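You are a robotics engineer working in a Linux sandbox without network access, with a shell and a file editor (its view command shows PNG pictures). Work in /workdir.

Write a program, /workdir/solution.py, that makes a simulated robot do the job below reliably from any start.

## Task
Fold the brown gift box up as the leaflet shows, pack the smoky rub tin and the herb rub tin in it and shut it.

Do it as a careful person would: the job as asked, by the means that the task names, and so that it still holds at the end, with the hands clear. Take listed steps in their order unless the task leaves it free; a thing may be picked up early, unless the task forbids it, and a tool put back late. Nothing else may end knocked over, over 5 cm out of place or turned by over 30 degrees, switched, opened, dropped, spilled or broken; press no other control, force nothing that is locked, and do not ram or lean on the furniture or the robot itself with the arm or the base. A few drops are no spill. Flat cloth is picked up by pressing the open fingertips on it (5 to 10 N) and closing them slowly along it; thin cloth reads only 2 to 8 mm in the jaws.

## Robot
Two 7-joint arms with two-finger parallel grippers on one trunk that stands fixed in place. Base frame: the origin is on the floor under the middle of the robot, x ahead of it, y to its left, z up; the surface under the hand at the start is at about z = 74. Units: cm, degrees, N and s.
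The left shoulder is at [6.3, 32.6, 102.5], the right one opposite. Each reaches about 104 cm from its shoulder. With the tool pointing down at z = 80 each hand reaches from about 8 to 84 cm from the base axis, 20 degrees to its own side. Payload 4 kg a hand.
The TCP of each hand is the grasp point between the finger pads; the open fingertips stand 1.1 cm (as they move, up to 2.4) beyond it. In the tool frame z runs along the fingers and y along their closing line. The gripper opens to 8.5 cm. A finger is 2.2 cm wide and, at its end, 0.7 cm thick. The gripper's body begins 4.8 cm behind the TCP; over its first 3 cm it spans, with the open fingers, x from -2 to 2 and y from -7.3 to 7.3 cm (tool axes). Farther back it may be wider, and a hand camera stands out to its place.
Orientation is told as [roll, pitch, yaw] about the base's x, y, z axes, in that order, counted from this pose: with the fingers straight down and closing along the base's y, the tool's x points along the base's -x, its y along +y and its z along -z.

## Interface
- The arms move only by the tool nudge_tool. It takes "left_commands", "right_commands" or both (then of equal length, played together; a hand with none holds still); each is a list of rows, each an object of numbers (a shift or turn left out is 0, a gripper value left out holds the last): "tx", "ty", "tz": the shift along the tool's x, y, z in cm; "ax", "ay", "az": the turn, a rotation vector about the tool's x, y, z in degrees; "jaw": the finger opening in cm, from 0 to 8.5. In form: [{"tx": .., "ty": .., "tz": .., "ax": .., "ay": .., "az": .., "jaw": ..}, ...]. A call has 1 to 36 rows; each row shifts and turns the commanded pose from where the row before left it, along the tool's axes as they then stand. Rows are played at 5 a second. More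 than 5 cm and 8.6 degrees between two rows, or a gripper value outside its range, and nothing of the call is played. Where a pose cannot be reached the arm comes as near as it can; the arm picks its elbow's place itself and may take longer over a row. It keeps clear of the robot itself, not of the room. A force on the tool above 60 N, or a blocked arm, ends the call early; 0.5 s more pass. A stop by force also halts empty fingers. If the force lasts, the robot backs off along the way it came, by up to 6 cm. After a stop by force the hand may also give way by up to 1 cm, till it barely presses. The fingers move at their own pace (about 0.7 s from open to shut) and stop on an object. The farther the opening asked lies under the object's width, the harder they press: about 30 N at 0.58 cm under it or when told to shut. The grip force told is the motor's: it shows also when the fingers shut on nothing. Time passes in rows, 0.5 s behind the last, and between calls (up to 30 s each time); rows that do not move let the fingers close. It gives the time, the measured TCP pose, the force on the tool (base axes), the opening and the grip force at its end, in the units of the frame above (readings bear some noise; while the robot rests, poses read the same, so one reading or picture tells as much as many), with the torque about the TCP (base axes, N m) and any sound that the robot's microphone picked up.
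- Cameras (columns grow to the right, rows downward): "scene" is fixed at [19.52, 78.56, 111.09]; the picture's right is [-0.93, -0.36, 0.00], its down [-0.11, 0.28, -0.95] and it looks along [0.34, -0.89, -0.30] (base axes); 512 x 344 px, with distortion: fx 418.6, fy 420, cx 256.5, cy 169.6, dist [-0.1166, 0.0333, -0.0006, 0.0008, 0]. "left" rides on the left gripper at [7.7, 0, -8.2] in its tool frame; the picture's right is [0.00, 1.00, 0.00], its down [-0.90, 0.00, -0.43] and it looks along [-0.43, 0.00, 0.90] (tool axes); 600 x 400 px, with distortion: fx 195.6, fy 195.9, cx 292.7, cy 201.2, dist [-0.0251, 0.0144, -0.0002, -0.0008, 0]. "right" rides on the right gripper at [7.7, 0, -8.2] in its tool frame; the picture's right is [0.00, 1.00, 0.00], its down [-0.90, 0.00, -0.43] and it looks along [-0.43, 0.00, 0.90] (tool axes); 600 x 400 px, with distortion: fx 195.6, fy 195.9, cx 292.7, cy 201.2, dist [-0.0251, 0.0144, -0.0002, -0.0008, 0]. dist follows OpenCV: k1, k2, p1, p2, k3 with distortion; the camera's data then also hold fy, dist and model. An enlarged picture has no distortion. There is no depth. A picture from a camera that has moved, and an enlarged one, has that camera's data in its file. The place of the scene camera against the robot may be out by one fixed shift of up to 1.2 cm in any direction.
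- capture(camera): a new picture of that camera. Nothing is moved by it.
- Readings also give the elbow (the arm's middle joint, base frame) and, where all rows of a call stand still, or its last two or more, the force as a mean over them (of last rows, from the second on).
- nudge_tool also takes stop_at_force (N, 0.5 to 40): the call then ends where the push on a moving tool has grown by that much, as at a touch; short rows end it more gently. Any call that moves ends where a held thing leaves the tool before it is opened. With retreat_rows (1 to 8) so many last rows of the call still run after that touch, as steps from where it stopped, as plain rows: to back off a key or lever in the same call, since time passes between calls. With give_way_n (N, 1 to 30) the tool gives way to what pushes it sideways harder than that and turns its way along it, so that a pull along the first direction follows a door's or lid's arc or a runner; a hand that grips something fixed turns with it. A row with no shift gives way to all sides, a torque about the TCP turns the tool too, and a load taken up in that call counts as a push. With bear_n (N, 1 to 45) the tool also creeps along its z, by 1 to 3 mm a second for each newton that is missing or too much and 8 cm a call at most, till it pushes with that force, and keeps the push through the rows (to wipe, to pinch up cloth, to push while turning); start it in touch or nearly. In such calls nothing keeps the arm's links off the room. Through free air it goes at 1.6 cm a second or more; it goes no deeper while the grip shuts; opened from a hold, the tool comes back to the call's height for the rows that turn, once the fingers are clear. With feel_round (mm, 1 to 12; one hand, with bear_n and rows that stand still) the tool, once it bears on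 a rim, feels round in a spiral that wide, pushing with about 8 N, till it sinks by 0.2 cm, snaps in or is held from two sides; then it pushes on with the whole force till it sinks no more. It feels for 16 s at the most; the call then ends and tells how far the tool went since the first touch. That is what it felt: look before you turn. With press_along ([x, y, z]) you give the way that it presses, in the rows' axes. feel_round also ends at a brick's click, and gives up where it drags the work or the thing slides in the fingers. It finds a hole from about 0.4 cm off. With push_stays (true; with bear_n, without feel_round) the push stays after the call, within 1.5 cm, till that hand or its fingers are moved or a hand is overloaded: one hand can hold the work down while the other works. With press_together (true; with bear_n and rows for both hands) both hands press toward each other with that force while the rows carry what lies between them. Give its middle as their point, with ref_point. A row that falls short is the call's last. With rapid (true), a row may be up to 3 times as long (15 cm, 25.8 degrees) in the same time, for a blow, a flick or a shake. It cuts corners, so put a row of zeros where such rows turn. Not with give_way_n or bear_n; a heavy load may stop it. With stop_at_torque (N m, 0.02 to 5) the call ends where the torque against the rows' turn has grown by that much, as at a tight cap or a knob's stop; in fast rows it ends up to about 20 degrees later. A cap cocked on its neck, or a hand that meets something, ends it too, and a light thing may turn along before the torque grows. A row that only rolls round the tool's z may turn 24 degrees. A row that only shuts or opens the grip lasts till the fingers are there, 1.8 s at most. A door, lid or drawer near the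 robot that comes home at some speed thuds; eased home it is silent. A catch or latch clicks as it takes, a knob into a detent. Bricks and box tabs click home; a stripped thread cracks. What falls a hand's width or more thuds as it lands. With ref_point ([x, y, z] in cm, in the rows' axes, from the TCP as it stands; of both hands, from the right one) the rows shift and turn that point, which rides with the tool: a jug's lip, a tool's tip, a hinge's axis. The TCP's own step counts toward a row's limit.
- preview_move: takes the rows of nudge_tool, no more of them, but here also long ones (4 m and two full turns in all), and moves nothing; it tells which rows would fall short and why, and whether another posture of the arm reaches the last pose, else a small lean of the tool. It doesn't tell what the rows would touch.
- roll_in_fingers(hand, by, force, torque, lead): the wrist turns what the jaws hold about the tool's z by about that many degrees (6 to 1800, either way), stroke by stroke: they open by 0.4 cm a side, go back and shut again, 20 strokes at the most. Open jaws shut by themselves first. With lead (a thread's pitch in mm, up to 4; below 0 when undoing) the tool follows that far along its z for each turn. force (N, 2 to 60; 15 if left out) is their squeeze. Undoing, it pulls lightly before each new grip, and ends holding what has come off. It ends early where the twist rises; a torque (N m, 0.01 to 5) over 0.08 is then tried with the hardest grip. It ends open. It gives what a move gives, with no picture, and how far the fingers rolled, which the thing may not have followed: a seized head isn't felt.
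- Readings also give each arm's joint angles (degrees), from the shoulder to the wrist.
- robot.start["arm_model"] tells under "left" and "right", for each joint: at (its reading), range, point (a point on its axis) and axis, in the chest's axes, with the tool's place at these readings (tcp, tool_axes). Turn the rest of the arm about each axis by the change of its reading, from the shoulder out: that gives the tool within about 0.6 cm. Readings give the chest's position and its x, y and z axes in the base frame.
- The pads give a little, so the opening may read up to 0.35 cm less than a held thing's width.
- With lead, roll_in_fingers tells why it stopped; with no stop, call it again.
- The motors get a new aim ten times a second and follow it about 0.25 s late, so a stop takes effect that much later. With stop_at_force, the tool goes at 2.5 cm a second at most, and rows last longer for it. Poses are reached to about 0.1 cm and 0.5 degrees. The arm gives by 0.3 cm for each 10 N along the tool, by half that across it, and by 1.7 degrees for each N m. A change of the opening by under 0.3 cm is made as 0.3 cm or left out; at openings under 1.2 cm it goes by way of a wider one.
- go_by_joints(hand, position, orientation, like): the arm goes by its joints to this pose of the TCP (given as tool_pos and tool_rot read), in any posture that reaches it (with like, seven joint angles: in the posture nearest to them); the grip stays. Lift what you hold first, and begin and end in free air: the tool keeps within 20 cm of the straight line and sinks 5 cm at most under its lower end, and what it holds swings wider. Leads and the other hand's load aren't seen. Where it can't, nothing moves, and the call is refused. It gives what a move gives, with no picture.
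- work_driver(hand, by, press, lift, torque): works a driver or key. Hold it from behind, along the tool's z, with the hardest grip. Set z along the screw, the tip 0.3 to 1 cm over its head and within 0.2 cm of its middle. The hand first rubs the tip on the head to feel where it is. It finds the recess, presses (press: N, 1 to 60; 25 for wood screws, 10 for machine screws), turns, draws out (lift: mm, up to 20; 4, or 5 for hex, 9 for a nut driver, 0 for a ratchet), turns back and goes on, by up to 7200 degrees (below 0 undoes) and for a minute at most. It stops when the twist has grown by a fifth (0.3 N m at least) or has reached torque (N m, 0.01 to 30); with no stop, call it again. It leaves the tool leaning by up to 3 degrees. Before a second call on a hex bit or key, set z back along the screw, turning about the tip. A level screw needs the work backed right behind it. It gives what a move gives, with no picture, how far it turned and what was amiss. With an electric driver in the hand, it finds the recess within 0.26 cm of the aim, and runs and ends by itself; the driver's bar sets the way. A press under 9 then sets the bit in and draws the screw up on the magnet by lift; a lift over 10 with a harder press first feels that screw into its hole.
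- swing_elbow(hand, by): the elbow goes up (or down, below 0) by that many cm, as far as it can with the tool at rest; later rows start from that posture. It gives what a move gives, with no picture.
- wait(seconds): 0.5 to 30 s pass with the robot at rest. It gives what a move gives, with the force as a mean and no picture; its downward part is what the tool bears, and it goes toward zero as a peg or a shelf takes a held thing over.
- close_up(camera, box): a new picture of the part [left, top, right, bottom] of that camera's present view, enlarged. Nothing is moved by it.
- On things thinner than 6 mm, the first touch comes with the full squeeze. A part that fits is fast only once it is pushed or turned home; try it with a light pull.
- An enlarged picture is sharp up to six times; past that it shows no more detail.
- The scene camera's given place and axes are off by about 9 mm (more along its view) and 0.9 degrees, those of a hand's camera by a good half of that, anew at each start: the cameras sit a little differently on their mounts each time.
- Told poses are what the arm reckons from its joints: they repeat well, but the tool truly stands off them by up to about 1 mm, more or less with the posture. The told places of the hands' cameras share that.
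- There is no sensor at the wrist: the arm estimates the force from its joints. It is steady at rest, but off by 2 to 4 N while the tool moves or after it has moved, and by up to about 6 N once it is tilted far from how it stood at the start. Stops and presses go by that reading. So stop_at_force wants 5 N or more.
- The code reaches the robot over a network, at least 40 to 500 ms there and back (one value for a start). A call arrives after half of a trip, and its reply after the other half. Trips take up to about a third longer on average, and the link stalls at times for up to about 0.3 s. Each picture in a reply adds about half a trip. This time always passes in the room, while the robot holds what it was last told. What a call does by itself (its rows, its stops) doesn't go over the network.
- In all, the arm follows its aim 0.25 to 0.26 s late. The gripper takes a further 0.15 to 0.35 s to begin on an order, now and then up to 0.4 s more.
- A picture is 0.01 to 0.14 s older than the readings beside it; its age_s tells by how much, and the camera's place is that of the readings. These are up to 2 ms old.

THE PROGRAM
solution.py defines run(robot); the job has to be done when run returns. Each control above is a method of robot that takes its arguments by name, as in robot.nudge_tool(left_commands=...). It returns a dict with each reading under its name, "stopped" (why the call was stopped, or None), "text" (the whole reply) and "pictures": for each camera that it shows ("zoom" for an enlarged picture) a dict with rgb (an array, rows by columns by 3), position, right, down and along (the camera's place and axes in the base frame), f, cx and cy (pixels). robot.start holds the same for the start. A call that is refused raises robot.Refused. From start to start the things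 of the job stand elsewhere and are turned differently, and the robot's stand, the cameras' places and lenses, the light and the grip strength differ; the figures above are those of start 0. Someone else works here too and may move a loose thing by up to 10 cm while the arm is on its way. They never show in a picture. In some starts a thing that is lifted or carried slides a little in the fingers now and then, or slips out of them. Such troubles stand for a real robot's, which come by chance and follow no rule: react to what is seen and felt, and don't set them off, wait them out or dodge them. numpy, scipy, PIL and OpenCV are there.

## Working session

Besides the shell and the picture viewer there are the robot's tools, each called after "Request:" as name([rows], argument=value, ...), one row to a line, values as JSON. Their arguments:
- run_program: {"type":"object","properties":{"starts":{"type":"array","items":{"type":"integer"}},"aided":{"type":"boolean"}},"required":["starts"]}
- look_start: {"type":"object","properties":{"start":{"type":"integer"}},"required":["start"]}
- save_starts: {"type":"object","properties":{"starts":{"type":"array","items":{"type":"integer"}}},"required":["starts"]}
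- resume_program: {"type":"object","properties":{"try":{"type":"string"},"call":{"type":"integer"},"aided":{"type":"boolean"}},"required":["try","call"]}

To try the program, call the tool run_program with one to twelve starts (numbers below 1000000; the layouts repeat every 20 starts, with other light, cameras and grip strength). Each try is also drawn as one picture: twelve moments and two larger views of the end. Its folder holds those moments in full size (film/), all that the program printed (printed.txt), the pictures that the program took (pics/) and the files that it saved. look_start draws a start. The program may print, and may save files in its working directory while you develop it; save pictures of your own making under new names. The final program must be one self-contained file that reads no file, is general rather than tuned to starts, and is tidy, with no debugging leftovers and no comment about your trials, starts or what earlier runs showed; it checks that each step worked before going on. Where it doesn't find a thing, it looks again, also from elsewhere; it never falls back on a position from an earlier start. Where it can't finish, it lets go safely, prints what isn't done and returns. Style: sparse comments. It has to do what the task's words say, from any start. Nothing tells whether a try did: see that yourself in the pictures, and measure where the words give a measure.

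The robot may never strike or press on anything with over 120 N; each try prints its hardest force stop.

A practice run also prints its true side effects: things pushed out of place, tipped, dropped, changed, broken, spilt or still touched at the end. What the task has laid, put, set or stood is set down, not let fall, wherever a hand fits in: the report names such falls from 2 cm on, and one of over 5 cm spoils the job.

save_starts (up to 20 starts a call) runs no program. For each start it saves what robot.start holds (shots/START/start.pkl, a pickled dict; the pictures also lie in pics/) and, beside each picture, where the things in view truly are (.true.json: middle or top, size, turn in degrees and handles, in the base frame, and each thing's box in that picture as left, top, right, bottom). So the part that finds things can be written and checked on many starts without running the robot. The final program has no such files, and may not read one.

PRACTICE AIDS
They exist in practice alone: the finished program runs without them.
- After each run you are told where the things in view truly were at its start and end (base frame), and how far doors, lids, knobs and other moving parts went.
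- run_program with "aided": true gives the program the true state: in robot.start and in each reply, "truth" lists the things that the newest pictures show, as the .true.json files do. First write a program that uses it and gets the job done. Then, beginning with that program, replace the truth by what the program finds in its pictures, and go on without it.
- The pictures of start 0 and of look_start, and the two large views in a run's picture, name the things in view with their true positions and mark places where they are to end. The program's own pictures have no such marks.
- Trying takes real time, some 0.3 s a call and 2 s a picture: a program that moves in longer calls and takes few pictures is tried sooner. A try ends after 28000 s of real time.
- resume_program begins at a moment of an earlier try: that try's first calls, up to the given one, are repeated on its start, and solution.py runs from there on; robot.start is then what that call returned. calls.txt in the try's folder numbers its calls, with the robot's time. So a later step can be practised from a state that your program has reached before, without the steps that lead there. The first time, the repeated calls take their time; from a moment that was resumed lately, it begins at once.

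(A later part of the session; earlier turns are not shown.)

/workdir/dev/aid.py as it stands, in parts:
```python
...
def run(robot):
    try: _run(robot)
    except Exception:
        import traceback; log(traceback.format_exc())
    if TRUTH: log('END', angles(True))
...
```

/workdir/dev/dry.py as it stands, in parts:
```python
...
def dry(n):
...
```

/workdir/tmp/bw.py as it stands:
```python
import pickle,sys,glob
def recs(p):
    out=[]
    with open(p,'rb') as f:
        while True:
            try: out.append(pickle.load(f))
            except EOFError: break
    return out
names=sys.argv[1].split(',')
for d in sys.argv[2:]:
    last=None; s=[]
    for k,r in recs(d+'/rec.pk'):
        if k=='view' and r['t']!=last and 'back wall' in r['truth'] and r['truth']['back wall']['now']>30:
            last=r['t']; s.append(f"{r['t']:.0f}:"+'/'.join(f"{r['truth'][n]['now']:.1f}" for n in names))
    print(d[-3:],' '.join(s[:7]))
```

Request:
run_program(starts=[140,141,142,143,145,147,154,155], aided=true)

```text
start 140: the program ran to its end; ended at 967 s after 402 calls; force stops 0; side effects: none; picture: runs/039_start140/film.png
truly, at the start (base frame, cm): brown gift box middle [44.9, 11.1, 74.1], turned -150.0 degrees; smoky rub tin middle [43.3, 28.3, 75.2], turned 111.0 degrees; brown gift box inside top [45.1, 10.7, 74.3], turned -150.0 degrees; herb rub tin middle [43.3, -27.5, 75.2], turned -75.0 degrees; brown gift box left front ear middle [49.9, 22.9, 74.1], turned to -0.0 degrees (shut 90.0, open 0.0); brown gift box front wall middle [41.0, 17.9, 74.1], turned to 0.0 degrees (shut 90.0, open 0.0); brown gift box right lid wing middle [44.8, -7.1, 74.1], turned to 0.0 degrees (shut 90.0, open 0.0); brown gift box left outer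 wall middle [54.5, 16.6, 74.1], turned to -0.0 degrees (shut 90.0, open 0.0); brown gift box left wall top middle [57.2, 18.2, 74.1], turned to -0.0 degrees (shut 90.0, open 0.0); brown gift box left inner wall middle [59.8, 19.7, 74.1], turned to -0.0 degrees (shut 90.0, open 0.0); brown gift box right back ear middle [39.9, -0.8, 74.1], turned to 0.0 degrees (shut 90.0, open 0.0); brown gift box lid middle [52.7, -2.5, 74.1], turned to -0.0 degrees (shut 90.0, open 0.0); brown gift box tuck flap middle [56.4, -8.9, 74.1], turned to -0.0 degrees (shut 90.0, open 0.0); brown gift box back wall middle [48.9, 4.2, 74.1], turned to -0.0 degrees (shut 90.0, open 0.0); brown gift box right front ear middle [32.2, 12.7, 74.1], turned to -0.0 degrees (shut 90.0, open 0.0); brown gift box right outer wall middle [35.3, 5.5, 74.1], turned to -0.0 degrees (shut 90.0, open 0.0)
truly, at the end (base frame, cm): brown gift box right wall top middle [52.1, -26.4, 79.7], turned to 80.3 degrees (shut 90.0, open 0.0); brown gift box right lid wing middle [51.6, -25.8, 77.4], turned to 88.9 degrees (shut 90.0, open 0.0); brown gift box right inner wall middle [51.8, -26.1, 77.1], turned to 98.8 degrees (shut 90.0, open 0.0); brown gift box right outer wall middle [52.3, -26.6, 76.9], turned to 89.6 degrees (shut 90.0, open 0.0); brown gift box lid middle [46.2, -20.9, 79.4], turned to 91.3 degrees (shut 90.0, open 0.0); brown gift box front wall middle [42.7, -24.8, 76.9], turned to 89.1 degrees (shut 90.0, open 0.0); brown gift box tuck flap middle [42.9, -24.5, 76.8], turned to 88.2 degrees (shut 90.0, open 0.0); brown gift box left wall top middle [40.3, -15.5, 79.7], turned to 83.6 degrees (shut 90.0, open 0.0); brown gift box left lid wing middle [40.9, -16.0, 77.4], turned to 88.9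 degrees (shut 90.0, open 0.0); brown gift box back wall middle [49.6, -17.2, 76.9], turned to 91.4 degrees (shut 90.0, open 0.0); brown gift box left outer wall middle [40.0, -15.3, 76.9], turned to 89.5 degrees (shut 90.0, open 0.0); brown gift box left inner wall middle [40.5, -15.8, 77.1], turned to 95.6 degrees (shut 90.0, open 0.0); gift box leaflet middle [87.5, 0.6, 87.3], turned -93.0 degrees
truly, parts that move: brown gift box left front ear turns from 90 (shut) to 0 (open) degrees: -0 at the start, -0.1 to 166.3 on the way, 89.4 at the end; brown gift box front wall turns from 90 (shut) to 0 (open) degrees: 0 at the start, 0 to 123.6 on the way, 89.1 at the end; brown gift box right lid wing turns from 90 (shut) to 0 (open) degrees: 0 at the start, 0 to 171.2 on the way, 88.9 at the end; brown gift box left outer wall turns from 90 (shut) to 0 (open) degrees: -0 at the start, -0 to 90.5 on the way, 89.5 at the end; brown gift box left wall top turns from 90 (shut) to 0 (open) degrees: -0 at the start, -0 to 98.9 on the way, 83.6 at the end; brown gift box left inner wall turns from 90 (shut) to 0 (open) degrees: -0 at the start, -0 to 109.5 on the way, 95.6 at the end; brown gift box right back ear turns from 90 (shut) to 0 (open) degrees: 0 at the start, -78.8 to 159.3 on the way, 89.5 at the end; brown gift box lid turns from 90 (shut) to 0 (open) degrees: -0 at the start, -66.6 to 91.3 on the way, 91.3 at the end
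Trying again: the left ear is caught

start 141: the program ran to its end; ended at 661 s after 326 calls; force stops 4, the hardest at 62 N; side effects: none; picture: runs/039_start141/film.png
truly, at the start (base frame, cm): brown gift box middle [50.9, 0.1, 74.1], turned -139.0 degrees; smoky rub tin middle [49.8, 33.4, 75.2], turned -150.0 degrees; brown gift box inside top [51.1, -0.2, 74.3], turned -139.0 degrees; herb rub tin middle [55.4, -31.5, 75.2], turned -103.0 degrees; brown gift box right lid wing middle [54.4, -17.8, 74.1], turned to 0.0 degrees (shut 90.0, open 0.0); brown gift box right back ear middle [48.3, -12.5, 74.1], turned to 0.0 degrees (shut 90.0, open 0.0); brown gift box right inner wall middle [38.0, -11.3, 74.1], turned to -0.0 degrees (shut 90.0, open 0.0); brown gift box right wall top middle [40.2, -9.3, 74.1], turned to -0.0 degrees (shut 90.0, open 0.0); brown gift box right outer wall middle [42.6, -7.2, 74.1], turned to -0.0 degrees (shut 90.0, open 0.0); brown gift box lid middle [61.2, -11.6, 74.1], turned to -0.0 degrees (shut 90.0, open 0.0); brown gift box tuck flap middle [66.1, -17.2, 74.1], turned to -0.0 degrees (shut 90.0, open 0.0); brown gift box back wall middle [56.1, -5.8, 74.1], turned to -0.0 degrees (shut 90.0, open 0.0); brown gift box left front ear middle [53.4, 12.7, 74.1], turned to -0.0 degrees (shut 90.0, open 0.0); brown gift box front wall middle [45.7, 6.0, 74.1], turned to 0.0 degrees (shut 90.0, open 0.0); brown gift box right front ear middle [38.1, -0.8, 74.1], turned to -0.0 degrees (shut 90.0, open 0.0); brown gift box left outer wall middle [59.2, 7.4, 74.1], turned to -0.0 degrees (shut 90.0, open 0.0)
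truly, at the end (base frame, cm): brown gift box middle [54.9, -6.0, 74.1], turned -70.0 degrees; smoky rub tin middle [59.2, 32.8, 75.2], turned -150.0 degrees; brown gift box inside top [55.3, -5.9, 74.3], turned -70.0 degrees; herb rub tin middle [58.9, -31.1, 75.2], turned -103.0 degrees; brown gift box right lid wing middle [66.6, -11.6, 83.4], turned to 0.1 degrees (shut 90.0, open 0.0); brown gift box right back ear middle [64.7, -12.8, 76.6], turned to -39.3 degrees (shut 90.0, open 0.0); brown gift box right inner wall middle [60.8, -22.2, 74.2], turned to -0.1 degrees (shut 90.0, open 0.0); brown gift box right wall top middle [59.7, -19.4, 74.2], turned to -0.1 degrees (shut 90.0, open 0.0); brown gift box right outer wall middle [58.7, -16.5, 74.2], turned to 0.3 degrees (shut 90.0, open 0.0); brown gift box lid middle [63.4, -2.9, 83.4], turned to -34.0 degrees (shut 90.0, open 0.0); brown gift box tuck flap middle [67.9, -1.3, 89.0], turned to 0.4 degrees (shut 90.0, open 0.0); brown gift box right front ear middle [52.7, -17.7, 76.6], turned to -0.1 degrees (shut 90.0, open 0.0); brown gift box back wall middle [60.0, -4.2, 76.9], turned to 83.3 degrees (shut 90.0, open 0.0); brown gift box front wall middle [49.1, -8.1, 76.7], turned to 69.1 degrees (shut 90.0, open 0.0); brown gift box left front ear middle [48.5, -0.3, 77.4], turned to 100.4 degrees (shut 90.0, open 0.0); brown gift box left lid wing middle [60.3, 5.7, 83.4], turned to 0.2 degrees (shut 90.0, open 0.0)
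truly, parts that move: brown gift box right lid wing turns from 90 (shut) to 0 (open) degrees: 0 at the start, 0 to 0.1 on the way, 0.1 at the end; brown gift box right back ear turns from 90 (shut) to 0 (open) degrees: 0 at the start, -78.8 to 0.1 on the way, -39.3 at the end; brown gift box right inner wall turns from 90 (shut) to 0 (open) degrees: -0 at the start, -0.1 to -0 on the way, -0.1 at the end; brown gift box right wall top turns from 90 (shut) to 0 (open) degrees: -0 at the start, -0.1 to -0 on the way, -0.1 at the end; brown gift box right outer wall turns from 90 (shut) to 0 (open) degrees: -0 at the start, -0 to 0.9 on the way, 0.3 at the end; brown gift box lid turns from 90 (shut) to 0 (open) degrees: -0 at the start, -65.9 to 24.7 on the way, -34 at the end; brown gift box tuck flap turns from 90 (shut) to 0 (open) degrees: -0 at the start, -5 to 1.6 on the way, 0.4 at the end; brown gift box back wall turns from 90 (shut) to 0 (open) degrees: -0 at the start, -0 to 164.2 on the way, 83.3 at the end
Trying again: the left ear is caught
Trying again: the left ear is caught
Trying again: the arm kept stopping
Not done, from folding the right ears on: the arm kept stopping

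start 142: the program ran to its end; ended at 1007 s after 379 calls; force stops 0; side effects: none; picture: runs/039_start142/film.png
truly, at the start (base frame, cm): brown gift box middle [44.8, -7.0, 74.1], turned -148.0 degrees; smoky rub tin middle [38.1, 10.9, 75.2], turned 70.0 degrees; brown gift box inside top [45.0, -7.3, 74.3], turned -148.0 degrees; herb rub tin middle [54.9, -48.1, 75.2], turned 149.0 degrees; brown gift box left front ear middle [49.3, 5.1, 74.1], turned to -0.0 degrees (shut 90.0, open 0.0); brown gift box front wall middle [40.6, -0.3, 74.1], turned to 0.0 degrees (shut 90.0, open 0.0); brown gift box left outer wall middle [54.2, -1.0, 74.1], turned to -0.0 degrees (shut 90.0, open 0.0); brown gift box left wall top middle [56.8, 0.6, 74.1], turned to -0.0 degrees (shut 90.0, open 0.0); brown gift box left inner wall middle [59.3, 2.2, 74.1], turned to -0.0 degrees (shut 90.0, open 0.0); brown gift box right front ear middle [32.0, -5.9, 74.1], turned to -0.0 degrees (shut 90.0, open 0.0); brown gift box right lid wing middle [45.4, -25.1, 74.1], turned to 0.0 degrees (shut 90.0, open 0.0); brown gift box left back ear middle [57.6, -8.1, 74.1], turned to 0.0 degrees (shut 90.0, open 0.0); brown gift box back wall middle [49.0, -13.7, 74.1], turned to -0.0 degrees (shut 90.0, open 0.0); brown gift box right back ear middle [40.3, -19.0, 74.1], turned to 0.0 degrees (shut 90.0, open 0.0); brown gift box tuck flap middle [57.1, -26.4, 74.1], turned to -0.0 degrees (shut 90.0, open 0.0); brown gift box right outer wall middle [35.4, -12.9, 74.1], turned to -0.0 degrees (shut 90.0, open 0.0)
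truly, at the end (base frame, cm): brown gift box right wall top middle [51.8, -26.2, 79.7], turned to 82.2 degrees (shut 90.0, open 0.0); brown gift box right lid wing middle [51.3, -25.6, 77.4], turned to 89.3 degrees (shut 90.0, open 0.0); brown gift box right inner wall middle [51.5, -25.9, 77.1], turned to 97.0 degrees (shut 90.0, open 0.0); brown gift box right outer wall middle [52.0, -26.4, 76.9], turned to 89.5 degrees (shut 90.0, open 0.0); brown gift box lid middle [45.9, -20.8, 79.4], turned to 91.5 degrees (shut 90.0, open 0.0); brown gift box front wall middle [42.4, -24.6, 76.9], turned to 89.3 degrees (shut 90.0, open 0.0); brown gift box tuck flap middle [42.6, -24.4, 76.8], turned to 88.0 degrees (shut 90.0, open 0.0); brown gift box left wall top middle [39.9, -15.4, 79.7], turned to 82.4 degrees (shut 90.0, open 0.0); brown gift box back wall middle [49.3, -17.0, 76.9], turned to 91.2 degrees (shut 90.0, open 0.0); brown gift box left lid wing middle [40.5, -15.9, 77.4], turned to 88.9 degrees (shut 90.0, open 0.0); brown gift box left inner wall middle [40.2, -15.7, 77.1], turned to 96.8 degrees (shut 90.0, open 0.0); brown gift box left outer wall middle [39.7, -15.2, 76.9], turned to 89.5 degrees (shut 90.0, open 0.0)
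truly, parts that move: brown gift box left front ear turns from 90 (shut) to 0 (open) degrees: -0 at the start, -0.1 to 166.3 on the way, 89.4 at the end; brown gift box front wall turns from 90 (shut) to 0 (open) degrees: 0 at the start, 0 to 123.9 on the way, 89.3 at the end; brown gift box left outer wall turns from 90 (shut) to 0 (open) degrees: -0 at the start, -0 to 90.6 on the way, 89.5 at the end; brown gift box left wall top turns from 90 (shut) to 0 (open) degrees: -0 at the start, -0 to 98.9 on the way, 82.4 at the end; brown gift box left inner wall turns from 90 (shut) to 0 (open) degrees: -0 at the start, -0 to 108.7 on the way, 96.8 at the end; brown gift box right front ear turns from 90 (shut) to 0 (open) degrees: -0 at the start, -0 to 165.5 on the way, 89.5 at the end; brown gift box right lid wing turns from 90 (shut) to 0 (open) degrees: 0 at the start, 0 to 172 on the way, 89.3 at the end; brown gift box left back ear turns from 90 (shut) to 0 (open) degrees: 0 at the start, -78.8 to 162.6 on the way, 89.5 at the end
Trying again: the left ear is caught

start 143: the program ran to its end; ended at 957 s after 461 calls; force stops 0; side effects: none; picture: runs/039_start143/film.png
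truly, at the start (base frame, cm): brown gift box middle [51.8, -11.8, 74.1], turned -30.0 degrees; smoky rub tin middle [45.5, 13.6, 75.2], turned -177.0 degrees; brown gift box inside top [52.0, -11.5, 74.3], turned -30.0 degrees; herb rub tin middle [37.7, -21.0, 75.2], turned 6.0 degrees; brown gift box left lid wing middle [51.7, 6.4, 74.1], turned to 0.0 degrees (shut 90.0, open 0.0); brown gift box lid middle [59.6, 1.7, 74.1], turned to -0.0 degrees (shut 90.0, open 0.0); brown gift box tuck flap middle [63.3, 8.1, 74.1], turned to -0.0 degrees (shut 90.0, open 0.0); brown gift box left back ear middle [46.8, 0.0, 74.1], turned to 0.0 degrees (shut 90.0, open 0.0); brown gift box back wall middle [55.7, -5.0, 74.1], turned to -0.0 degrees (shut 90.0, open 0.0); brown gift box front wall middle [47.8, -18.6, 74.1], turned to 0.0 degrees (shut 90.0, open 0.0); brown gift box right front ear middle [56.7, -23.6, 74.1], turned to -0.0 degrees (shut 90.0, open 0.0); brown gift box right lid wing middle [67.6, -2.8, 74.1], turned to 0.0 degrees (shut 90.0, open 0.0); brown gift box left outer wall middle [42.2, -6.2, 74.1], turned to -0.0 degrees (shut 90.0, open 0.0); brown gift box left wall top middle [39.5, -4.7, 74.1], turned to -0.0 degrees (shut 90.0, open 0.0); brown gift box left inner wall middle [36.9, -3.2, 74.1], turned to -0.0 degrees (shut 90.0, open 0.0); brown gift box right back ear middle [64.5, -10.2, 74.1], turned to 0.0 degrees (shut 90.0, open 0.0)
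truly, at the end (base frame, cm): brown gift box right wall top middle [51.8, -26.2, 79.7], turned to 79.8 degrees (shut 90.0, open 0.0); brown gift box right lid wing middle [51.3, -25.6, 77.4], turned to 88.9 degrees (shut 90.0, open 0.0); brown gift box right inner wall middle [51.5, -26.0, 77.1], turned to 99.4 degrees (shut 90.0, open 0.0); brown gift box right outer wall middle [52.1, -26.4, 76.9], turned to 89.6 degrees (shut 90.0, open 0.0); brown gift box lid middle [45.9, -20.8, 79.4], turned to 91.3 degrees (shut 90.0, open 0.0); brown gift box front wall middle [42.4, -24.7, 76.9], turned to 89.1 degrees (shut 90.0, open 0.0); brown gift box tuck flap middle [42.6, -24.5, 76.8], turned to 88.2 degrees (shut 90.0, open 0.0); brown gift box left wall top middle [39.9, -15.5, 79.7], turned to 80.8 degrees (shut 90.0, open 0.0); brown gift box left lid wing middle [40.5, -16.0, 77.4], turned to 88.9 degrees (shut 90.0, open 0.0); brown gift box back wall middle [49.3, -17.1, 76.9], turned to 91.3 degrees (shut 90.0, open 0.0); brown gift box left inner wall middle [40.2, -15.7, 77.1], turned to 98.4 degrees (shut 90.0, open 0.0); brown gift box left outer wall middle [39.7, -15.3, 76.9], turned to 89.6 degrees (shut 90.0, open 0.0); gift box leaflet middle [86.8, -7.7, 87.3], turned -93.0 degrees
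truly, parts that move: brown gift box left lid wing turns from 90 (shut) to 0 (open) degrees: 0 at the start, 0 to 171.3 on the way, 88.9 at the end; brown gift box lid turns from 90 (shut) to 0 (open) degrees: -0 at the start, -65.6 to 91.3 on the way, 91.3 at the end; brown gift box tuck flap turns from 90 (shut) to 0 (open) degrees: -0 at the start, -6.1 to 112.7 on the way, 88.2 at the end; brown gift box left back ear turns from 90 (shut) to 0 (open) degrees: 0 at the start, -78.8 to 155.7 on the way, 89.5 at the end; brown gift box back wall turns from 90 (shut) to 0 (open) degrees: -0 at the start, -0 to 163.5 on the way, 91.3 at the end; brown gift box front wall turns from 90 (shut) to 0 (open) degrees: 0 at the start, 0 to 123.7 on the way, 89.1 at the end; brown gift box right front ear turns from 90 (shut) to 0 (open) degrees: -0 at the start, -0.1 to 161.8 on the way, 89.4 at the end; brown gift box right lid wing turns from 90 (shut) to 0 (open) degrees: 0 at the start, 0 to 172 on the way, 88.9 at the end
Trying again: the herb rub tin is not where it was
Trying again: the left ear is caught

start 145: the program ran to its end; ended at 1045 s after 381 calls; force stops 0; side effects: none; picture: runs/039_start145/film.png
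truly, at the start (base frame, cm): brown gift box middle [35.3, 3.8, 74.1], turned -72.0 degrees; smoky rub tin middle [34.3, 26.9, 75.2], turned 145.0 degrees; brown gift box inside top [35.7, 3.9, 74.3], turned -72.0 degrees; herb rub tin middle [34.3, -27.8, 75.2], turned 106.0 degrees; brown gift box left lid wing middle [47.5, 17.3, 74.1], turned to 0.0 degrees (shut 90.0, open 0.0); brown gift box left back ear middle [39.6, 15.9, 74.1], turned to 0.0 degrees (shut 90.0, open 0.0); brown gift box lid middle [50.2, 8.5, 74.1], turned to -0.0 degrees (shut 90.0, open 0.0); brown gift box tuck flap middle [57.2, 10.7, 74.1], turned to -0.0 degrees (shut 90.0, open 0.0); brown gift box right back ear middle [45.8, -3.6, 74.1], turned to 0.0 degrees (shut 90.0, open 0.0); brown gift box right inner wall middle [40.5, -12.6, 74.1], turned to -0.0 degrees (shut 90.0, open 0.0); brown gift box right lid wing middle [53.0, -0.2, 74.1], turned to 0.0 degrees (shut 90.0, open 0.0); brown gift box right wall top middle [39.6, -9.7, 74.1], turned to -0.0 degrees (shut 90.0, open 0.0); brown gift box back wall middle [42.8, 6.2, 74.1], turned to -0.0 degrees (shut 90.0, open 0.0); brown gift box right outer wall middle [38.6, -6.8, 74.1], turned to -0.0 degrees (shut 90.0, open 0.0); brown gift box left wall top middle [31.0, 17.3, 74.1], turned to -0.0 degrees (shut 90.0, open 0.0); brown gift box left outer wall middle [31.9, 14.4, 74.1], turned to -0.0 degrees (shut 90.0, open 0.0)
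truly, at the end (base frame, cm): brown gift box right wall top middle [51.8, -26.4, 79.7], turned to 81.3 degrees (shut 90.0, open 0.0); brown gift box right lid wing middle [51.2, -25.8, 77.4], turned to 89.7 degrees (shut 90.0, open 0.0); brown gift box right inner wall middle [51.5, -26.1, 77.1], turned to 97.8 degrees (shut 90.0, open 0.0); brown gift box right outer wall middle [52.0, -26.6, 76.9], turned to 89.6 degrees (shut 90.0, open 0.0); brown gift box lid middle [45.9, -20.9, 79.4], turned to 91.3 degrees (shut 90.0, open 0.0); brown gift box front wall middle [42.3, -24.8, 76.9], turned to 89.1 degrees (shut 90.0, open 0.0); brown gift box tuck flap middle [42.5, -24.6, 76.8], turned to 88.2 degrees (shut 90.0, open 0.0); brown gift box left wall top middle [39.9, -15.6, 79.7], turned to 83.5 degrees (shut 90.0, open 0.0); brown gift box back wall middle [49.3, -17.2, 76.9], turned to 91.3 degrees (shut 90.0, open 0.0); brown gift box left lid wing middle [40.5, -16.0, 77.4], turned to 88.9 degrees (shut 90.0, open 0.0); brown gift box left inner wall middle [40.2, -15.8, 77.1], turned to 95.7 degrees (shut 90.0, open 0.0); brown gift box left outer wall middle [39.7, -15.3, 76.9], turned to 89.5 degrees (shut 90.0, open 0.0); gift box leaflet middle [78.6, -1.7, 87.3], turned -79.0 degrees
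truly, parts that move: brown gift box left lid wing turns from 90 (shut) to 0 (open) degrees: 0 at the start, 0 to 172 on the way, 88.9 at the end; brown gift box left back ear turns from 90 (shut) to 0 (open) degrees: 0 at the start, -78.8 to 157.5 on the way, 89.5 at the end; brown gift box lid turns from 90 (shut) to 0 (open) degrees: -0 at the start, -66.2 to 91.3 on the way, 91.3 at the end; brown gift box tuck flap turns from 90 (shut) to 0 (open) degrees: -0 at the start, -6.1 to 112.6 on the way, 88.2 at the end; brown gift box right back ear turns from 90 (shut) to 0 (open) degrees: 0 at the start, -78.8 to 163.3 on the way, 89.5 at the end; brown gift box right inner wall turns from 90 (shut) to 0 (open) degrees: -0 at the start, -0 to 110.4 on the way, 97.8 at the end; brown gift box right lid wing turns from 90 (shut) to 0 (open) degrees: 0 at the start, 0 to 172 on the way, 89.7 at the end; brown gift box right wall top turns from 90 (shut) to 0 (open) degrees: -0 at the start, -0 to 90.4 on the way, 81.3 at the end
Trying again: the left ear is caught

start 147: the program ran to its end; ended at 996 s after 405 calls; force stops 0; side effects: none; picture: runs/039_start147/film.png
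truly, at the start (base frame, cm): brown gift box middle [39.3, -10.9, 74.1], turned -114.0 degrees; smoky rub tin middle [55.3, 18.8, 75.2], turned -178.0 degrees; brown gift box inside top [39.7, -11.1, 74.3], turned -114.0 degrees; herb rub tin middle [40.3, -34.8, 75.2], turned 73.0 degrees; brown gift box left inner wall middle [46.3, 4.8, 74.1], turned to -0.0 degrees (shut 90.0, open 0.0); brown gift box left wall top middle [45.0, 2.1, 74.1], turned to -0.0 degrees (shut 90.0, open 0.0); brown gift box right lid wing middle [49.9, -25.7, 74.1], turned to 0.0 degrees (shut 90.0, open 0.0); brown gift box left outer wall middle [43.8, -0.8, 74.1], turned to -0.0 degrees (shut 90.0, open 0.0); brown gift box left back ear middle [50.5, -4.7, 74.1], turned to 0.0 degrees (shut 90.0, open 0.0); brown gift box tuck flap middle [60.3, -20.2, 74.1], turned to -0.0 degrees (shut 90.0, open 0.0); brown gift box right back ear middle [42.2, -23.4, 74.1], turned to 0.0 degrees (shut 90.0, open 0.0); brown gift box left front ear middle [36.3, 1.6, 74.1], turned to -0.0 degrees (shut 90.0, open 0.0); brown gift box lid middle [53.6, -17.2, 74.1], turned to -0.0 degrees (shut 90.0, open 0.0); brown gift box left lid wing middle [57.4, -8.9, 74.1], turned to 0.0 degrees (shut 90.0, open 0.0); brown gift box back wall middle [46.5, -14.1, 74.1], turned to -0.0 degrees (shut 90.0, open 0.0); brown gift box right inner wall middle [32.3, -26.6, 74.1], turned to -0.0 degrees (shut 90.0, open 0.0)
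truly, at the end (base frame, cm): brown gift box right wall top middle [52.2, -26.2, 79.7], turned to 83.8 degrees (shut 90.0, open 0.0); brown gift box right lid wing middle [51.6, -25.6, 77.5], turned to 88.9 degrees (shut 90.0, open 0.0); brown gift box right outer wall middle [52.4, -26.4, 76.9], turned to 89.5 degrees (shut 90.0, open 0.0); brown gift box right inner wall middle [51.9, -25.9, 77.1], turned to 95.4 degrees (shut 90.0, open 0.0); brown gift box lid middle [46.3, -20.7, 79.5], turned to 90.7 degrees (shut 90.0, open 0.0); brown gift box front wall middle [42.7, -24.6, 76.9], turned to 89.2 degrees (shut 90.0, open 0.0); brown gift box tuck flap middle [42.9, -24.3, 76.9], turned to 88.9 degrees (shut 90.0, open 0.0); brown gift box left wall top middle [40.3, -15.3, 79.7], turned to 82.7 degrees (shut 90.0, open 0.0); brown gift box left lid wing middle [41.0, -15.8, 77.5], turned to 88.9 degrees (shut 90.0, open 0.0); brown gift box back wall middle [49.7, -17.0, 76.9], turned to 91.2 degrees (shut 90.0, open 0.0); brown gift box left inner wall middle [40.6, -15.6, 77.1], turned to 96.5 degrees (shut 90.0, open 0.0); brown gift box left outer wall middle [40.1, -15.1, 76.9], turned to 89.5 degrees (shut 90.0, open 0.0); gift box leaflet middle [85.4, -12.3, 87.3], turned -105.0 degrees
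truly, parts that move: brown gift box left inner wall turns from 90 (shut) to 0 (open) degrees: -0 at the start, -0 to 110.5 on the way, 96.5 at the end; brown gift box left wall top turns from 90 (shut) to 0 (open) degrees: -0 at the start, -0 to 98.9 on the way, 82.7 at the end; brown gift box right lid wing turns from 90 (shut) to 0 (open) degrees: 0 at the start, 0 to 172 on the way, 88.9 at the end; brown gift box left outer wall turns from 90 (shut) to 0 (open) degrees: -0 at the start, -0 to 90.5 on the way, 89.5 at the end; brown gift box left back ear turns from 90 (shut) to 0 (open) degrees: 0 at the start, -78.8 to 162 on the way, 89.5 at the end; brown gift box tuck flap turns from 90 (shut) to 0 (open) degrees: -0 at the start, -6.2 to 113.7 on the way, 88.9 at the end; brown gift box right back ear turns from 90 (shut) to 0 (open) degrees: 0 at the start, -78.8 to 162.6 on the way, 89.5 at the end; brown gift box left front ear turns from 90 (shut) to 0 (open) degrees: -0 at the start, -0.1 to 165.9 on the way, 89.4 at the end
Trying again: the left ear is caught

start 154: the program ran to its end; ended at 1038 s after 414 calls; force stops 0; side effects: none; picture: runs/039_start154/film.png
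truly, at the start (base frame, cm): brown gift box middle [34.9, 15.3, 74.1], turned -124.0 degrees; smoky rub tin middle [27.2, 30.3, 75.2], turned 44.0 degrees; brown gift box inside top [35.2, 15.1, 74.3], turned -124.0 degrees; herb rub tin middle [38.5, -12.1, 75.2], turned 157.0 degrees; brown gift box left inner wall middle [44.5, 29.5, 74.1], turned to -0.0 degrees (shut 90.0, open 0.0); brown gift box right back ear middle [35.6, 2.5, 74.1], turned to 0.0 degrees (shut 90.0, open 0.0); brown gift box right lid wing middle [42.8, -1.1, 74.1], turned to 0.0 degrees (shut 90.0, open 0.0); brown gift box left wall top middle [42.8, 27.0, 74.1], turned to -0.0 degrees (shut 90.0, open 0.0); brown gift box right outer wall middle [28.7, 6.1, 74.1], turned to -0.0 degrees (shut 90.0, open 0.0); brown gift box back wall middle [41.5, 10.9, 74.1], turned to -0.0 degrees (shut 90.0, open 0.0); brown gift box right wall top middle [27.0, 3.5, 74.1], turned to -0.0 degrees (shut 90.0, open 0.0); brown gift box lid middle [47.9, 6.5, 74.1], turned to -0.0 degrees (shut 90.0, open 0.0); brown gift box left outer wall middle [41.1, 24.5, 74.1], turned to -0.0 degrees (shut 90.0, open 0.0); brown gift box right inner wall middle [25.3, 1.0, 74.1], turned to -0.0 degrees (shut 90.0, open 0.0); brown gift box left front ear middle [34.2, 28.1, 74.1], turned to -0.0 degrees (shut 90.0, open 0.0); brown gift box left back ear middle [47.0, 19.4, 74.1], turned to 0.0 degrees (shut 90.0, open 0.0)
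truly, at the end (base frame, cm): brown gift box middle [45.8, -21.0, 74.1], turned -42.0 degrees; brown gift box right wall top middle [51.8, -26.4, 79.7], turned to 82.5 degrees (shut 90.0, open 0.0); brown gift box right front ear middle [49.8, -28.6, 76.8], turned to 89.4 degrees (shut 90.0, open 0.0); brown gift box right lid wing middle [51.2, -25.8, 77.4], turned to 88.9 degrees (shut 90.0, open 0.0); brown gift box right inner wall middle [51.5, -26.2, 77.1], turned to 96.7 degrees (shut 90.0, open 0.0); brown gift box right outer wall middle [52.0, -26.6, 76.9], turned to 89.5 degrees (shut 90.0, open 0.0); brown gift box lid middle [45.9, -21.0, 79.4], turned to 91.4 degrees (shut 90.0, open 0.0); brown gift box front wall middle [42.4, -24.9, 76.9], turned to 89.2 degrees (shut 90.0, open 0.0); brown gift box left wall top middle [39.9, -15.6, 79.7], turned to 82.9 degrees (shut 90.0, open 0.0); brown gift box tuck flap middle [42.6, -24.6, 76.8], turned to 88.1 degrees (shut 90.0, open 0.0); brown gift box left lid wing middle [40.5, -16.1, 77.4], turned to 88.9 degrees (shut 90.0, open 0.0); brown gift box back wall middle [49.3, -17.3, 76.9], turned to 91.3 degrees (shut 90.0, open 0.0); brown gift box left inner wall middle [40.2, -15.9, 77.1], turned to 96.3 degrees (shut 90.0, open 0.0); brown gift box left outer wall middle [39.7, -15.4, 76.9], turned to 89.5 degrees (shut 90.0, open 0.0); gift box leaflet middle [77.2, -2.3, 87.3], turned -83.0 degrees
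truly, parts that move: brown gift box left inner wall turns from 90 (shut) to 0 (open) degrees: -0 at the start, -0 to 110.1 on the way, 96.3 at the end; brown gift box right back ear turns from 90 (shut) to 0 (open) degrees: 0 at the start, -78.8 to 164 on the way, 89.5 at the end; brown gift box right lid wing turns from 90 (shut) to 0 (open) degrees: 0 at the start, 0 to 172 on the way, 88.9 at the end; brown gift box left wall top turns from 90 (shut) to 0 (open) degrees: -0 at the start, -0 to 98.6 on the way, 82.9 at the end; brown gift box right outer wall turns from 90 (shut) to 0 (open) degrees: -0 at the start, -0 to 90.6 on the way, 89.5 at the end; brown gift box back wall turns from 90 (shut) to 0 (open) degrees: -0 at the start, -0.8 to 163.6 on the way, 91.3 at the end; brown gift box right wall top turns from 90 (shut) to 0 (open) degrees: -0 at the start, -0 to 89.5 on the way, 82.5 at the end; brown gift box lid turns from 90 (shut) to 0 (open) degrees: -0 at the start, -65.5 to 91.4 on the way, 91.4 at the end
Trying again: the left ear is caught

start 155: the program ran to its end; ended at 1065 s after 363 calls; force stops 0; side effects: none; picture: runs/039_start155/film.png
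truly, at the start (base frame, cm): brown gift box middle [56.6, 11.6, 74.1], turned -126.0 degrees; smoky rub tin middle [29.2, 16.6, 75.2], turned -115.0 degrees; brown gift box inside top [56.9, 11.4, 74.3], turned -126.0 degrees; herb rub tin middle [72.3, -23.8, 75.2], turned -10.0 degrees; brown gift box right inner wall middle [46.4, -2.2, 74.1], turned to -0.0 degrees (shut 90.0, open 0.0); brown gift box right back ear middle [56.7, -1.2, 74.1], turned to 0.0 degrees (shut 90.0, open 0.0); brown gift box front wall middle [50.2, 16.3, 74.1], turned to 0.0 degrees (shut 90.0, open 0.0); brown gift box right lid wing middle [63.8, -5.1, 74.1], turned to 0.0 degrees (shut 90.0, open 0.0); brown gift box left front ear middle [56.4, 24.4, 74.1], turned to -0.0 degrees (shut 90.0, open 0.0); brown gift box right wall top middle [48.2, 0.2, 74.1], turned to -0.0 degrees (shut 90.0, open 0.0); brown gift box right outer wall middle [50.0, 2.7, 74.1], turned to -0.0 degrees (shut 90.0, open 0.0); brown gift box left outer wall middle [63.2, 20.5, 74.1], turned to -0.0 degrees (shut 90.0, open 0.0); brown gift box right front ear middle [44.3, 8.0, 74.1], turned to -0.0 degrees (shut 90.0, open 0.0); brown gift box left wall top middle [65.0, 23.0, 74.1], turned to -0.0 degrees (shut 90.0, open 0.0); brown gift box left inner wall middle [66.8, 25.4, 74.1], turned to -0.0 degrees (shut 90.0, open 0.0); brown gift box back wall middle [62.9, 6.9, 74.1], turned to -0.0 degrees (shut 90.0, open 0.0)
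truly, at the end (base frame, cm): brown gift box left wall top middle [51.8, 26.6, 79.7], turned to 84.5 degrees (shut 90.0, open 0.0); brown gift box left lid wing middle [51.3, 26.0, 77.4], turned to 89.9 degrees (shut 90.0, open 0.0); brown gift box left outer wall middle [52.1, 26.8, 76.9], turned to 89.5 degrees (shut 90.0, open 0.0); brown gift box left inner wall middle [51.5, 26.3, 77.0], turned to 94.8 degrees (shut 90.0, open 0.0); brown gift box lid middle [46.0, 21.1, 79.4], turned to 91.5 degrees (shut 90.0, open 0.0); brown gift box front wall middle [42.4, 24.9, 76.9], turned to 89.3 degrees (shut 90.0, open 0.0); brown gift box tuck flap middle [42.6, 24.7, 76.8], turned to 88.0 degrees (shut 90.0, open 0.0); brown gift box right wall top middle [40.0, 15.7, 79.7], turned to 81.1 degrees (shut 90.0, open 0.0); brown gift box right lid wing middle [40.7, 16.2, 77.4], turned to 89.9 degrees (shut 90.0, open 0.0); brown gift box back wall middle [49.4, 17.4, 76.9], turned to 91.2 degrees (shut 90.0, open 0.0); brown gift box right inner wall middle [40.3, 15.9, 77.1], turned to 98.1 degrees (shut 90.0, open 0.0); brown gift box right outer wall middle [39.8, 15.5, 76.9], turned to 89.6 degrees (shut 90.0, open 0.0); gift box leaflet middle [88.2, 28.8, 87.3], turned -45.0 degrees
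truly, parts that move: brown gift box right inner wall turns from 90 (shut) to 0 (open) degrees: -0 at the start, -0 to 109.8 on the way, 98.1 at the end; brown gift box right back ear turns from 90 (shut) to 0 (open) degrees: 0 at the start, -78.8 to 159.6 on the way, 89.5 at the end; brown gift box front wall turns from 90 (shut) to 0 (open) degrees: 0 at the start, 0 to 124.5 on the way, 89.3 at the end; brown gift box right lid wing turns from 90 (shut) to 0 (open) degrees: 0 at the start, 0 to 172 on the way, 89.9 at the end; brown gift box left front ear turns from 90 (shut) to 0 (open) degrees: -0 at the start, -0.2 to 168.7 on the way, 89.4 at the end; brown gift box right wall top turns from 90 (shut) to 0 (open) degrees: -0 at the start, -0.1 to 91.9 on the way, 81.1 at the end; brown gift box right outer wall turns from 90 (shut) to 0 (open) degrees: -0 at the start, -0 to 90.7 on the way, 89.6 at the end; brown gift box left outer wall turns from 90 (shut) to 0 (open) degrees: -0 at the start, -0 to 90.6 on the way, 89.5 at the end
Trying again: the left ear is caught
```

```bash
cd /workdir
for s in 140 142 155; do echo == $s; awk '/preshand1/{p=1} p' runs/039_start$s/log.txt | grep -v swing | head -24 | cut -c1-150 | grep -v -E "^(takehand|drophand|   check)"; done; echo == 141; awk '/preshand1/{p=1} p' runs/039_start141/log.txt | grep -v swing | head -60 | cut -c1-150| grep -v -E "^(takehand|drophand|   check)"
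```

```text
== 140
preshand1 293s FW=90 R:F2,2,7 
preshand2 296s FW=123 L=-33 BW=82 
foldear1 300s LBE=-57 L:F10,14,22 w0.00 e2.2 R:F-6,-5,10 
  STOP stopped in row 3 (left hand): the force on the tool changed by as much as was asked; the c
foldear2 301s LBE=-46 L:F3,-1,1 R:F0,0,1 
foldear3 303s  R:F0,-2,7 
PRINT Trying again: the left ear is caught
letgo1 305s FW=97 box(49.6,-1.5,0.0) -88 t0 R:F1,0,0 w2.30 
letgo2 306s FW=73 RBE=-40 BW=85 LBE=-41 box(51.8,-4.1,3.0) -78 t24 
== look q0.55 4cpu 324s err 0.05 -0.02 0.1 RBE=-48/-39 LBE=2/-41 BAD
preshand1 345s FW=90 R:F-1,3,10 
preshand2 348s FW=123 BW=82 
foldear1 352s LBE=-33 R:F-1,-3,10 
foldear2 356s LBE=53 
foldear3 359s BW=80 LBE=158 
wait 368s  
foldear4 371s LBE=94 
preshand1 373s FW=90 
foldear1 389s  L:q4=137 
foldear2 393s LFE=56 
foldear3 396s LFE=166 
== 142
preshand1 280s FW=90 R:F0,1,7 
preshand2 283s FW=123 BW=83 box(48.3,-2.0,-0.1) -89 t0 
foldear1 288s LBE=-58 box(48.0,-2.2,0.0) -89 t0 L:F10,19,24 w0.00 e2.2 R:F-6,-6,7 
  STOP stopped in row 4 (left hand): the force on the tool changed by as much as was asked; the c
foldear2 290s  L:F2,4,4 R:F-2,-3,-1 
foldear3 292s LBE=-46 L=-32 box(48.3,-1.9,-0.1) -90 t0 R:F-1,-2,5 
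PRINT Trying again: the left ear is caught
letgo1 293s FW=97 box(49.7,-1.7,-0.1) -87 t0 R:w2.31 
letgo2 295s FW=74 LBE=-41 BW=86 RBE=-40 box(52.0,-4.2,3.0) -77 t24 R:F0,-1,0 
== look q0.52 4cpu 314s err 0.09 0.05 0.5 LBE=2/-40 RBE=-50/-40 BAD
preshand1 336s FW=90 R:F-3,-1,10 
preshand2 339s FW=123 BW=82 
foldear1 343s LBE=-38 
foldear2 347s LBE=58 
foldear3 351s LBE=163 
wait 360s  
foldear4 363s LBE=96 
preshand1 365s FW=90 
foldear1 381s  L:q4=137 
foldear2 384s LFE=58 
foldear3 387s LFE=166 
== 155
preshand1 266s FW=90 R:F-2,0,12 
preshand2 269s FW=123 BW=82 
foldear1 275s BW=78 LBE=-59 box(47.8,-1.9,0.0) -89 t1 L:F8,20,23 w0.00 e2.3 
  STOP stopped in row 4 (left hand): the force on the tool changed by as much as was asked; the c
foldear2 276s BW=82 L:F0,2,1 R:F0,0,4 
foldear3 279s LBE=-46 box(48.1,-1.7,-0.1) -90 t0 R:F0,-1,10 
PRINT Trying again: the left ear is caught
letgo1 280s FW=97 box(49.7,-1.6,0.0) -88 t0 R:F2,1,0 w2.30 
letgo2 282s RBE=-40 FW=74 BW=86 LBE=-41 box(51.8,-4.2,3.0) -78 t24 
== look q0.54 4cpu 303s err 0.03 -0.07 -0.4 RBE=-47/-40 LBE=-0/-41 BAD
preshand1 329s FW=90 
preshand2 332s FW=123 BW=82 R:F0,0,13 
foldear1 337s BW=80 LBE=-35 
foldear2 341s LBE=56 
foldear3 345s LBE=160 
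wait 354s  
foldear4 357s LBE=95 
preshand1 360s FW=90 
foldear1 376s  L:q4=137 
foldear2 380s LFE=56 
foldear3 384s LFE=168 
== 141
preshand1 296s L=-32 FW=90 box(48.2,-1.9,-0.1) -90 t0 R:F0,-1,11 
preshand2 299s BW=82 FW=123 
foldear1 303s LBE=-62 box(47.8,-2.0,0.0) -89 t0 L:F9,18,24 w0.00 e2.2 
  STOP stopped in row 3 (left hand): the force on the tool changed by as much as was asked; the c
foldear2 305s  L:F0,1,2 R:F0,-1,1 
foldear3 307s LBE=-46 box(48.2,-1.7,-0.1) -90 t0 R:F-2,-1,8 
PRINT Trying again: the left ear is caught
letgo1 308s FW=98 box(49.7,-1.6,-0.1) -88 t0 R:F-1,0,-2 w2.30 
letgo2 310s RBE=-40 BW=86 FW=74 LBE=-41 box(52.0,-4.2,3.0) -78 t24 
== look q0.50 5cpu 329s err 0.03 0.03 0.4 RBE=-47/-40 LBE=0/-41 BAD
preshand1 352s FW=90 box(51.1,-4.4,0.0) -80 t0 
preshand2 355s BW=83 FW=123 R:F0,1,8 
foldear1 359s BW=81 LBE=-52 box(50.8,-4.8,-0.1) -79 t0 L:F2,22,27 e2.2 R:F-4,-6,8 e0.6 
  STOP stopped in row 3 (left hand): the force on the tool changed by as much as was asked; the c
foldear2 360s  L:F-2,2,1 R:F-1,1,1 
foldear3 362s LBE=-46 box(51.1,-4.4,-0.1) -80 t0 R:F0,-2,8 
PRINT Trying again: the left ear is caught
letgo1 364s FW=97 box(52.5,-4.0,-0.1) -77 t0 R:F1,1,-1 w2.30 
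letgo2 366s BW=85 FW=74 LBE=-41 box(55.2,-6.2,3.0) -67 t24 
== look q0.56 4cpu 384s err -0.01 -0.06 0.2 LBE=-1/-41 BAD
preshand1 407s FW=90 R:F-2,0,8 
preshand2 409s BW=84 FW=123 box(54.4,-6.4,-0.1) -68 t0 
foldear1 414s BW=82 LBE=-35 
foldear2 418s LBE=57 
foldear3 422s LBE=155 
wait 430s  
foldear4 433s LBE=92 
preshand1 436s FW=89 
foldear1 454s  L:q4=137 
foldear2 458s LFE=56 
foldear3 461s LFE=170 
wait 470s  
foldear4 472s LFE=100 
== look q0.55 2cpu 491s err -0.04 -0.01 0.2 LBE=-0/92 BAD
preshand1 512s FW=90 L:F-1,0,9 e0.6 
preshand2 514s  L:e0.6 
  KEY right hand out of reach, approached as far as the arm can row 22 (row 22: joint 4, 6 at its end (1 is at the shoulder); short by 0.8 cm and 6.0 
  KEY right hand out of reach, approached as far as the arm can row 1 (row 1: joint 4, 6 at its end (1 is at the shoulder); short by 0.8 cm and 7.0 de
  KEY right hand out of reach, approached as far as the arm can row 1 (row 1: joint 4, 6 at its end (1 is at the shoulder); short by 0.9 cm and 7.0 de
  KEY right hand out of reach, approached as far as the arm can row 1 (row 1: joint 4, 6 at its end (1 is at the shoulder); short by 0.9 cm and 6.0 de
  KEY right hand out of reach, approached as far as the arm can row 1 (row 1: joint 4, 6 at its end (1 is at the shoulder); short by 0.8 cm and 6.0 de
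  KEY right hand out of reach, approached as far as the arm can row 1 (row 1: joint 4, 6 at its end (1 is at the shoulder); short by 0.9 cm and 6.0 de
  KEY right hand out of reach, approached as far as the arm can row 1 (row 1: joint 4, 6 at its end (1 is at the shoulder); short by 0.8 cm and 5.0 de
  STOP stopped in row 2 (left hand): the force on the tool passed its limit at 60 N (the readings
  KEY right hand out of reach, approached as far as the arm can row 1 (row 1: joint 4, 6 at its end (1 is at the shoulder); short by 0.9 cm and 5.0 de
  KEY right hand out of reach, approached as far as the arm can row 1 (row 1: joint 4, 6 at its end (1 is at the shoulder); short by 0.8 cm and 5.0 de
  KEY right hand out of reach, approached as far as the arm can row 1 (row 1: joint 4, 6 at its end (1 is at the shoulder); short by 0.8 cm and 5.0 de
  KEY right hand out of reach, approached as far as the arm can row 1 (row 1: joint 4, 6 at its end (1 is at the shoulder); short by 0.8 cm and 5.0 de
  KEY right hand out of reach, approached as far as the arm can row 1 (row 1: joint 4, 6 at its end (1 is at the shoulder); short by 0.8 cm and 4.0 de
```

```bash
cd /workdir; grep -E "BAD|LOOK FAILED" runs/039_start*/log.txt runs/038_start*/log.txt | sed -E 's/runs.0(3[89])_start/\1 /; s/.log.txt:== look//; s/ [0-9]+cpu//; s/ BAD//' | cut -c1-120; echo; grep -h "   check" runs/039_start*/log.txt | awk '{print $2,$3,$4}' | sort -n | head -12 | tr '\n' ';'; echo; grep -h "   check" runs/039_start*/log.txt | awk '{print $3,$4,$2}' | sort -rn | head -8 | tr '\n' ';'; grep -c "CHECK FAILED" runs/039_start*/log.txt | tr '\n' ' '; python3 tmp/bw.py "back wall,right back ear" runs/039_start1{40,42,43,55}
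```

```text
39 140 q0.55 324s err 0.05 -0.02 0.1 RBE=-48/-39 LBE=2/-41
39 140 q0.53 430s err 0.04 0.02 0.3 LBE=7/94
39 140 q0.60 603s err 0.05 -0.10 0.3 RBE=97/89 RFE=97/90
39 140 q0.60 681s err -0.02 -0.08 0.1 LWT=46/81 LIW=117/98 LBE=99/89
39 141 q0.50 329s err 0.03 0.03 0.4 RBE=-47/-40 LBE=0/-41
39 141 q0.56 384s err -0.01 -0.06 0.2 LBE=-1/-41
39 141 q0.55 491s err -0.04 -0.01 0.2 LBE=-0/92
39 142 q0.52 314s err 0.09 0.05 0.5 LBE=2/-40 RBE=-50/-40
39 142 q0.48 422s err 0.10 0.04 0.4 LBE=5/96
39 142 q0.60 699s err 0.14 0.09 0.2 LWT=68/82 LIW=2/97
39 143 q0.57 247s err -0.04 0.10 0.1 RBE=-3/-45
39 143 q0.54 539s err -0.09 0.05 -0.0 RBE=-24/94
39 143 q0.58 610s err -0.12 0.11 -0.1 RFE=100/89 RBE=100/89 RIW=88/99
39 143 q0.59 873s err 0.01 0.44 0.2
39 145 q0.57 322s err 0.10 0.06 0.6 LBE=-0/-41
39 145 q0.49 435s err 0.09 0.04 0.4 LBE=2/93
39 145 q0.57 632s err -0.01 0.07 0.3 RIW=125/98 RWT=38/81
39 145 q0.60 717s err 0.04 0.05 -0.2 LBE=100/89 LIW=1/99
39 145 q0.68 1043s err 0.12 0.18 0.0 T=97/88
39 147 q0.45 427s err 0.09 -0.03 0.4 LBE=2/95 RBE=-49/-40
39 147 q0.59 612s err -0.01 -0.04 -0.1 RWT=72/84
39 147 q0.62 707s err 0.03 -0.01 -0.2 LIW=-7/97 LBE=105/89 LFE=105/89
39 154 q0.45 367s err 0.06 -0.01 -0.2 L=-26/-33 LBE=1/-41
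39 154 q0.49 472s err 0.10 -0.03 0.2 LBE=5/95
39 154 q0.61 577s err 0.05 -0.04 -0.3 RBE=-55/97
39 154 q0.60 665s err -0.01 -0.02 -0.5 RBE=100/89 RWT=67/83
39 154 q0.60 745s err -0.01 0.03 -0.1 LIW=-8/97 LBE=100/89
39 154 q0.67 1037s err 0.09 0.11 -0.2 T=95/88
39 155 q0.54 303s err 0.03 -0.07 -0.4 RBE=-47/-40 LBE=-0/-41
39 155 q0.44 420s err -0.01 -0.07 -0.1 LBE=2/95
39 155 q0.64 535s err 0.02 -0.11 -0.2 RBE=-53/93
39 155 q0.65 720s err 0.05 -0.05 -0.7 LFE=100/90 LIW=88/98 LBE=100/89
38 120 q0.58 681s err 0.01 0.04 0.1 RFE=71/79
38 120 q0.58 839s err -0.00 0.01 -0.0 RFE=71/79
38 121 q0.59 547s err 0.03 -0.00 -0.5 RFE=85/78
38 123 q0.58 606s err 0.05 -0.03 -0.2 RFE=87/77 RBE=85/77
38 125 q0.40 289s err 0.04 0.01 0.2 LBE=1/74 BW=93/82
38 125 q0.58 523s err -0.06 -0.02 -0.5 RIW=14/7
38 125 q0.58 668s err -0.01 -0.02 0.2 ROW=-14/0
38 132 q0.37 370s err 0.13 -0.01 0.3 BW=93/81 LBE=1/75
38 132 q0.57 519s err 0.05 -0.01 -0.2 RWT=92/81 RIW=89/98
38 132 q0.57 595s err -0.00 -0.01 0.4 LIW=88/98
38 134 q0.40 349s err -0.01 0.02 -0.0 BW=93/81 LBE=2/73
38 134 q0.57 511s err -0.12 -0.06 0.2 RWT=-3/72 RIW=78/1
38 134 q0.57 583s err -0.11 0.01 -0.7 RIW=11/1
38 134 q0.57 654s err -0.09 -0.04 0.1 RWT=85/94 RIW=14/1
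38 134 q0.58 727s err -0.14 0.04 -0.6 ROW=-6/1
38 135 q0.45 332s err 0.13 -0.11 0.4 BW=92/79 LBE=1/76
38 135 q0.64 486s err 0.08 -0.17 0.3 RFE=88/78
38 135 q0.63 558s err 0.14 -0.14 0.2 RBE=91/78
38 137 q0.60 297s err -0.07 0.03 -0.4 LBE=-4/-36 RBE=-3/-36 L=-16/-25
38 137 q0.60 685s err -0.02 -0.04 -0.1 RBE=69/78
38 139 q0.59 520s err -0.02 -0.03 -0.1 RBE=69/78
38 139 q0.59 665s err 0.00 -0.01 -0.3 RWT=29/36 RBE=68/78
38 139 q0.58 741s err -0.01 -0.04 0.0 RBE=70/78
38 149 q0.59 646s err -0.06 -0.08 0.3 RBE=70/78

0.39 0.2 0;0.43 0.2 0;0.44 0.0 0;0.44 0.0 1;0.45 0.2 0;0.46 0.0 0;0.47 0.0 0;0.47 0.0 0;0.47 0.3 0;0.48 0.0 0;0.48 0.0 0;0.48 0.2 0;
0.4 0 0.52;0.3 0 0.70;0.3 0 0.58;0.3 0 0.54;0.3 0 0.50;0.3 0 0.47;0.2 0 0.64;0.2 0 0.64;runs/039_start140/log.txt:0 runs/039_start141/log.txt:0 runs/039_start142/log.txt:0 runs/039_start143/log.txt:0 runs/039_start145/log.txt:0 runs/039_start147/log.txt:0 runs/039_start154/log.txt:0 runs/039_start155/log.txt:0 140 244:91.9/-45.3 257:91.9/-45.3 276:88.9/-45.2 287:88.9/-45.2 324:87.1/-39.3 340:87.1/-39.3 430:80.7/-39.3
142 222:91.7/-45.3 236:91.7/-45.3 261:89.0/-45.2 274:89.0/-45.2 314:87.5/-39.9 330:87.5/-39.9 422:80.8/-39.8
143 247:92.1/-45.3 260:92.1/-45.3 277:89.4/-45.3 289:89.4/-45.3 324:87.6/-36.0 357:87.6/-36.0 429:80.0/-36.4
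155 206:92.7/-45.3 221:92.7/-45.3 243:89.1/-45.2 258:89.1/-45.2 303:87.3/-39.9 322:87.3/-39.9 420:80.6/-39.8
```

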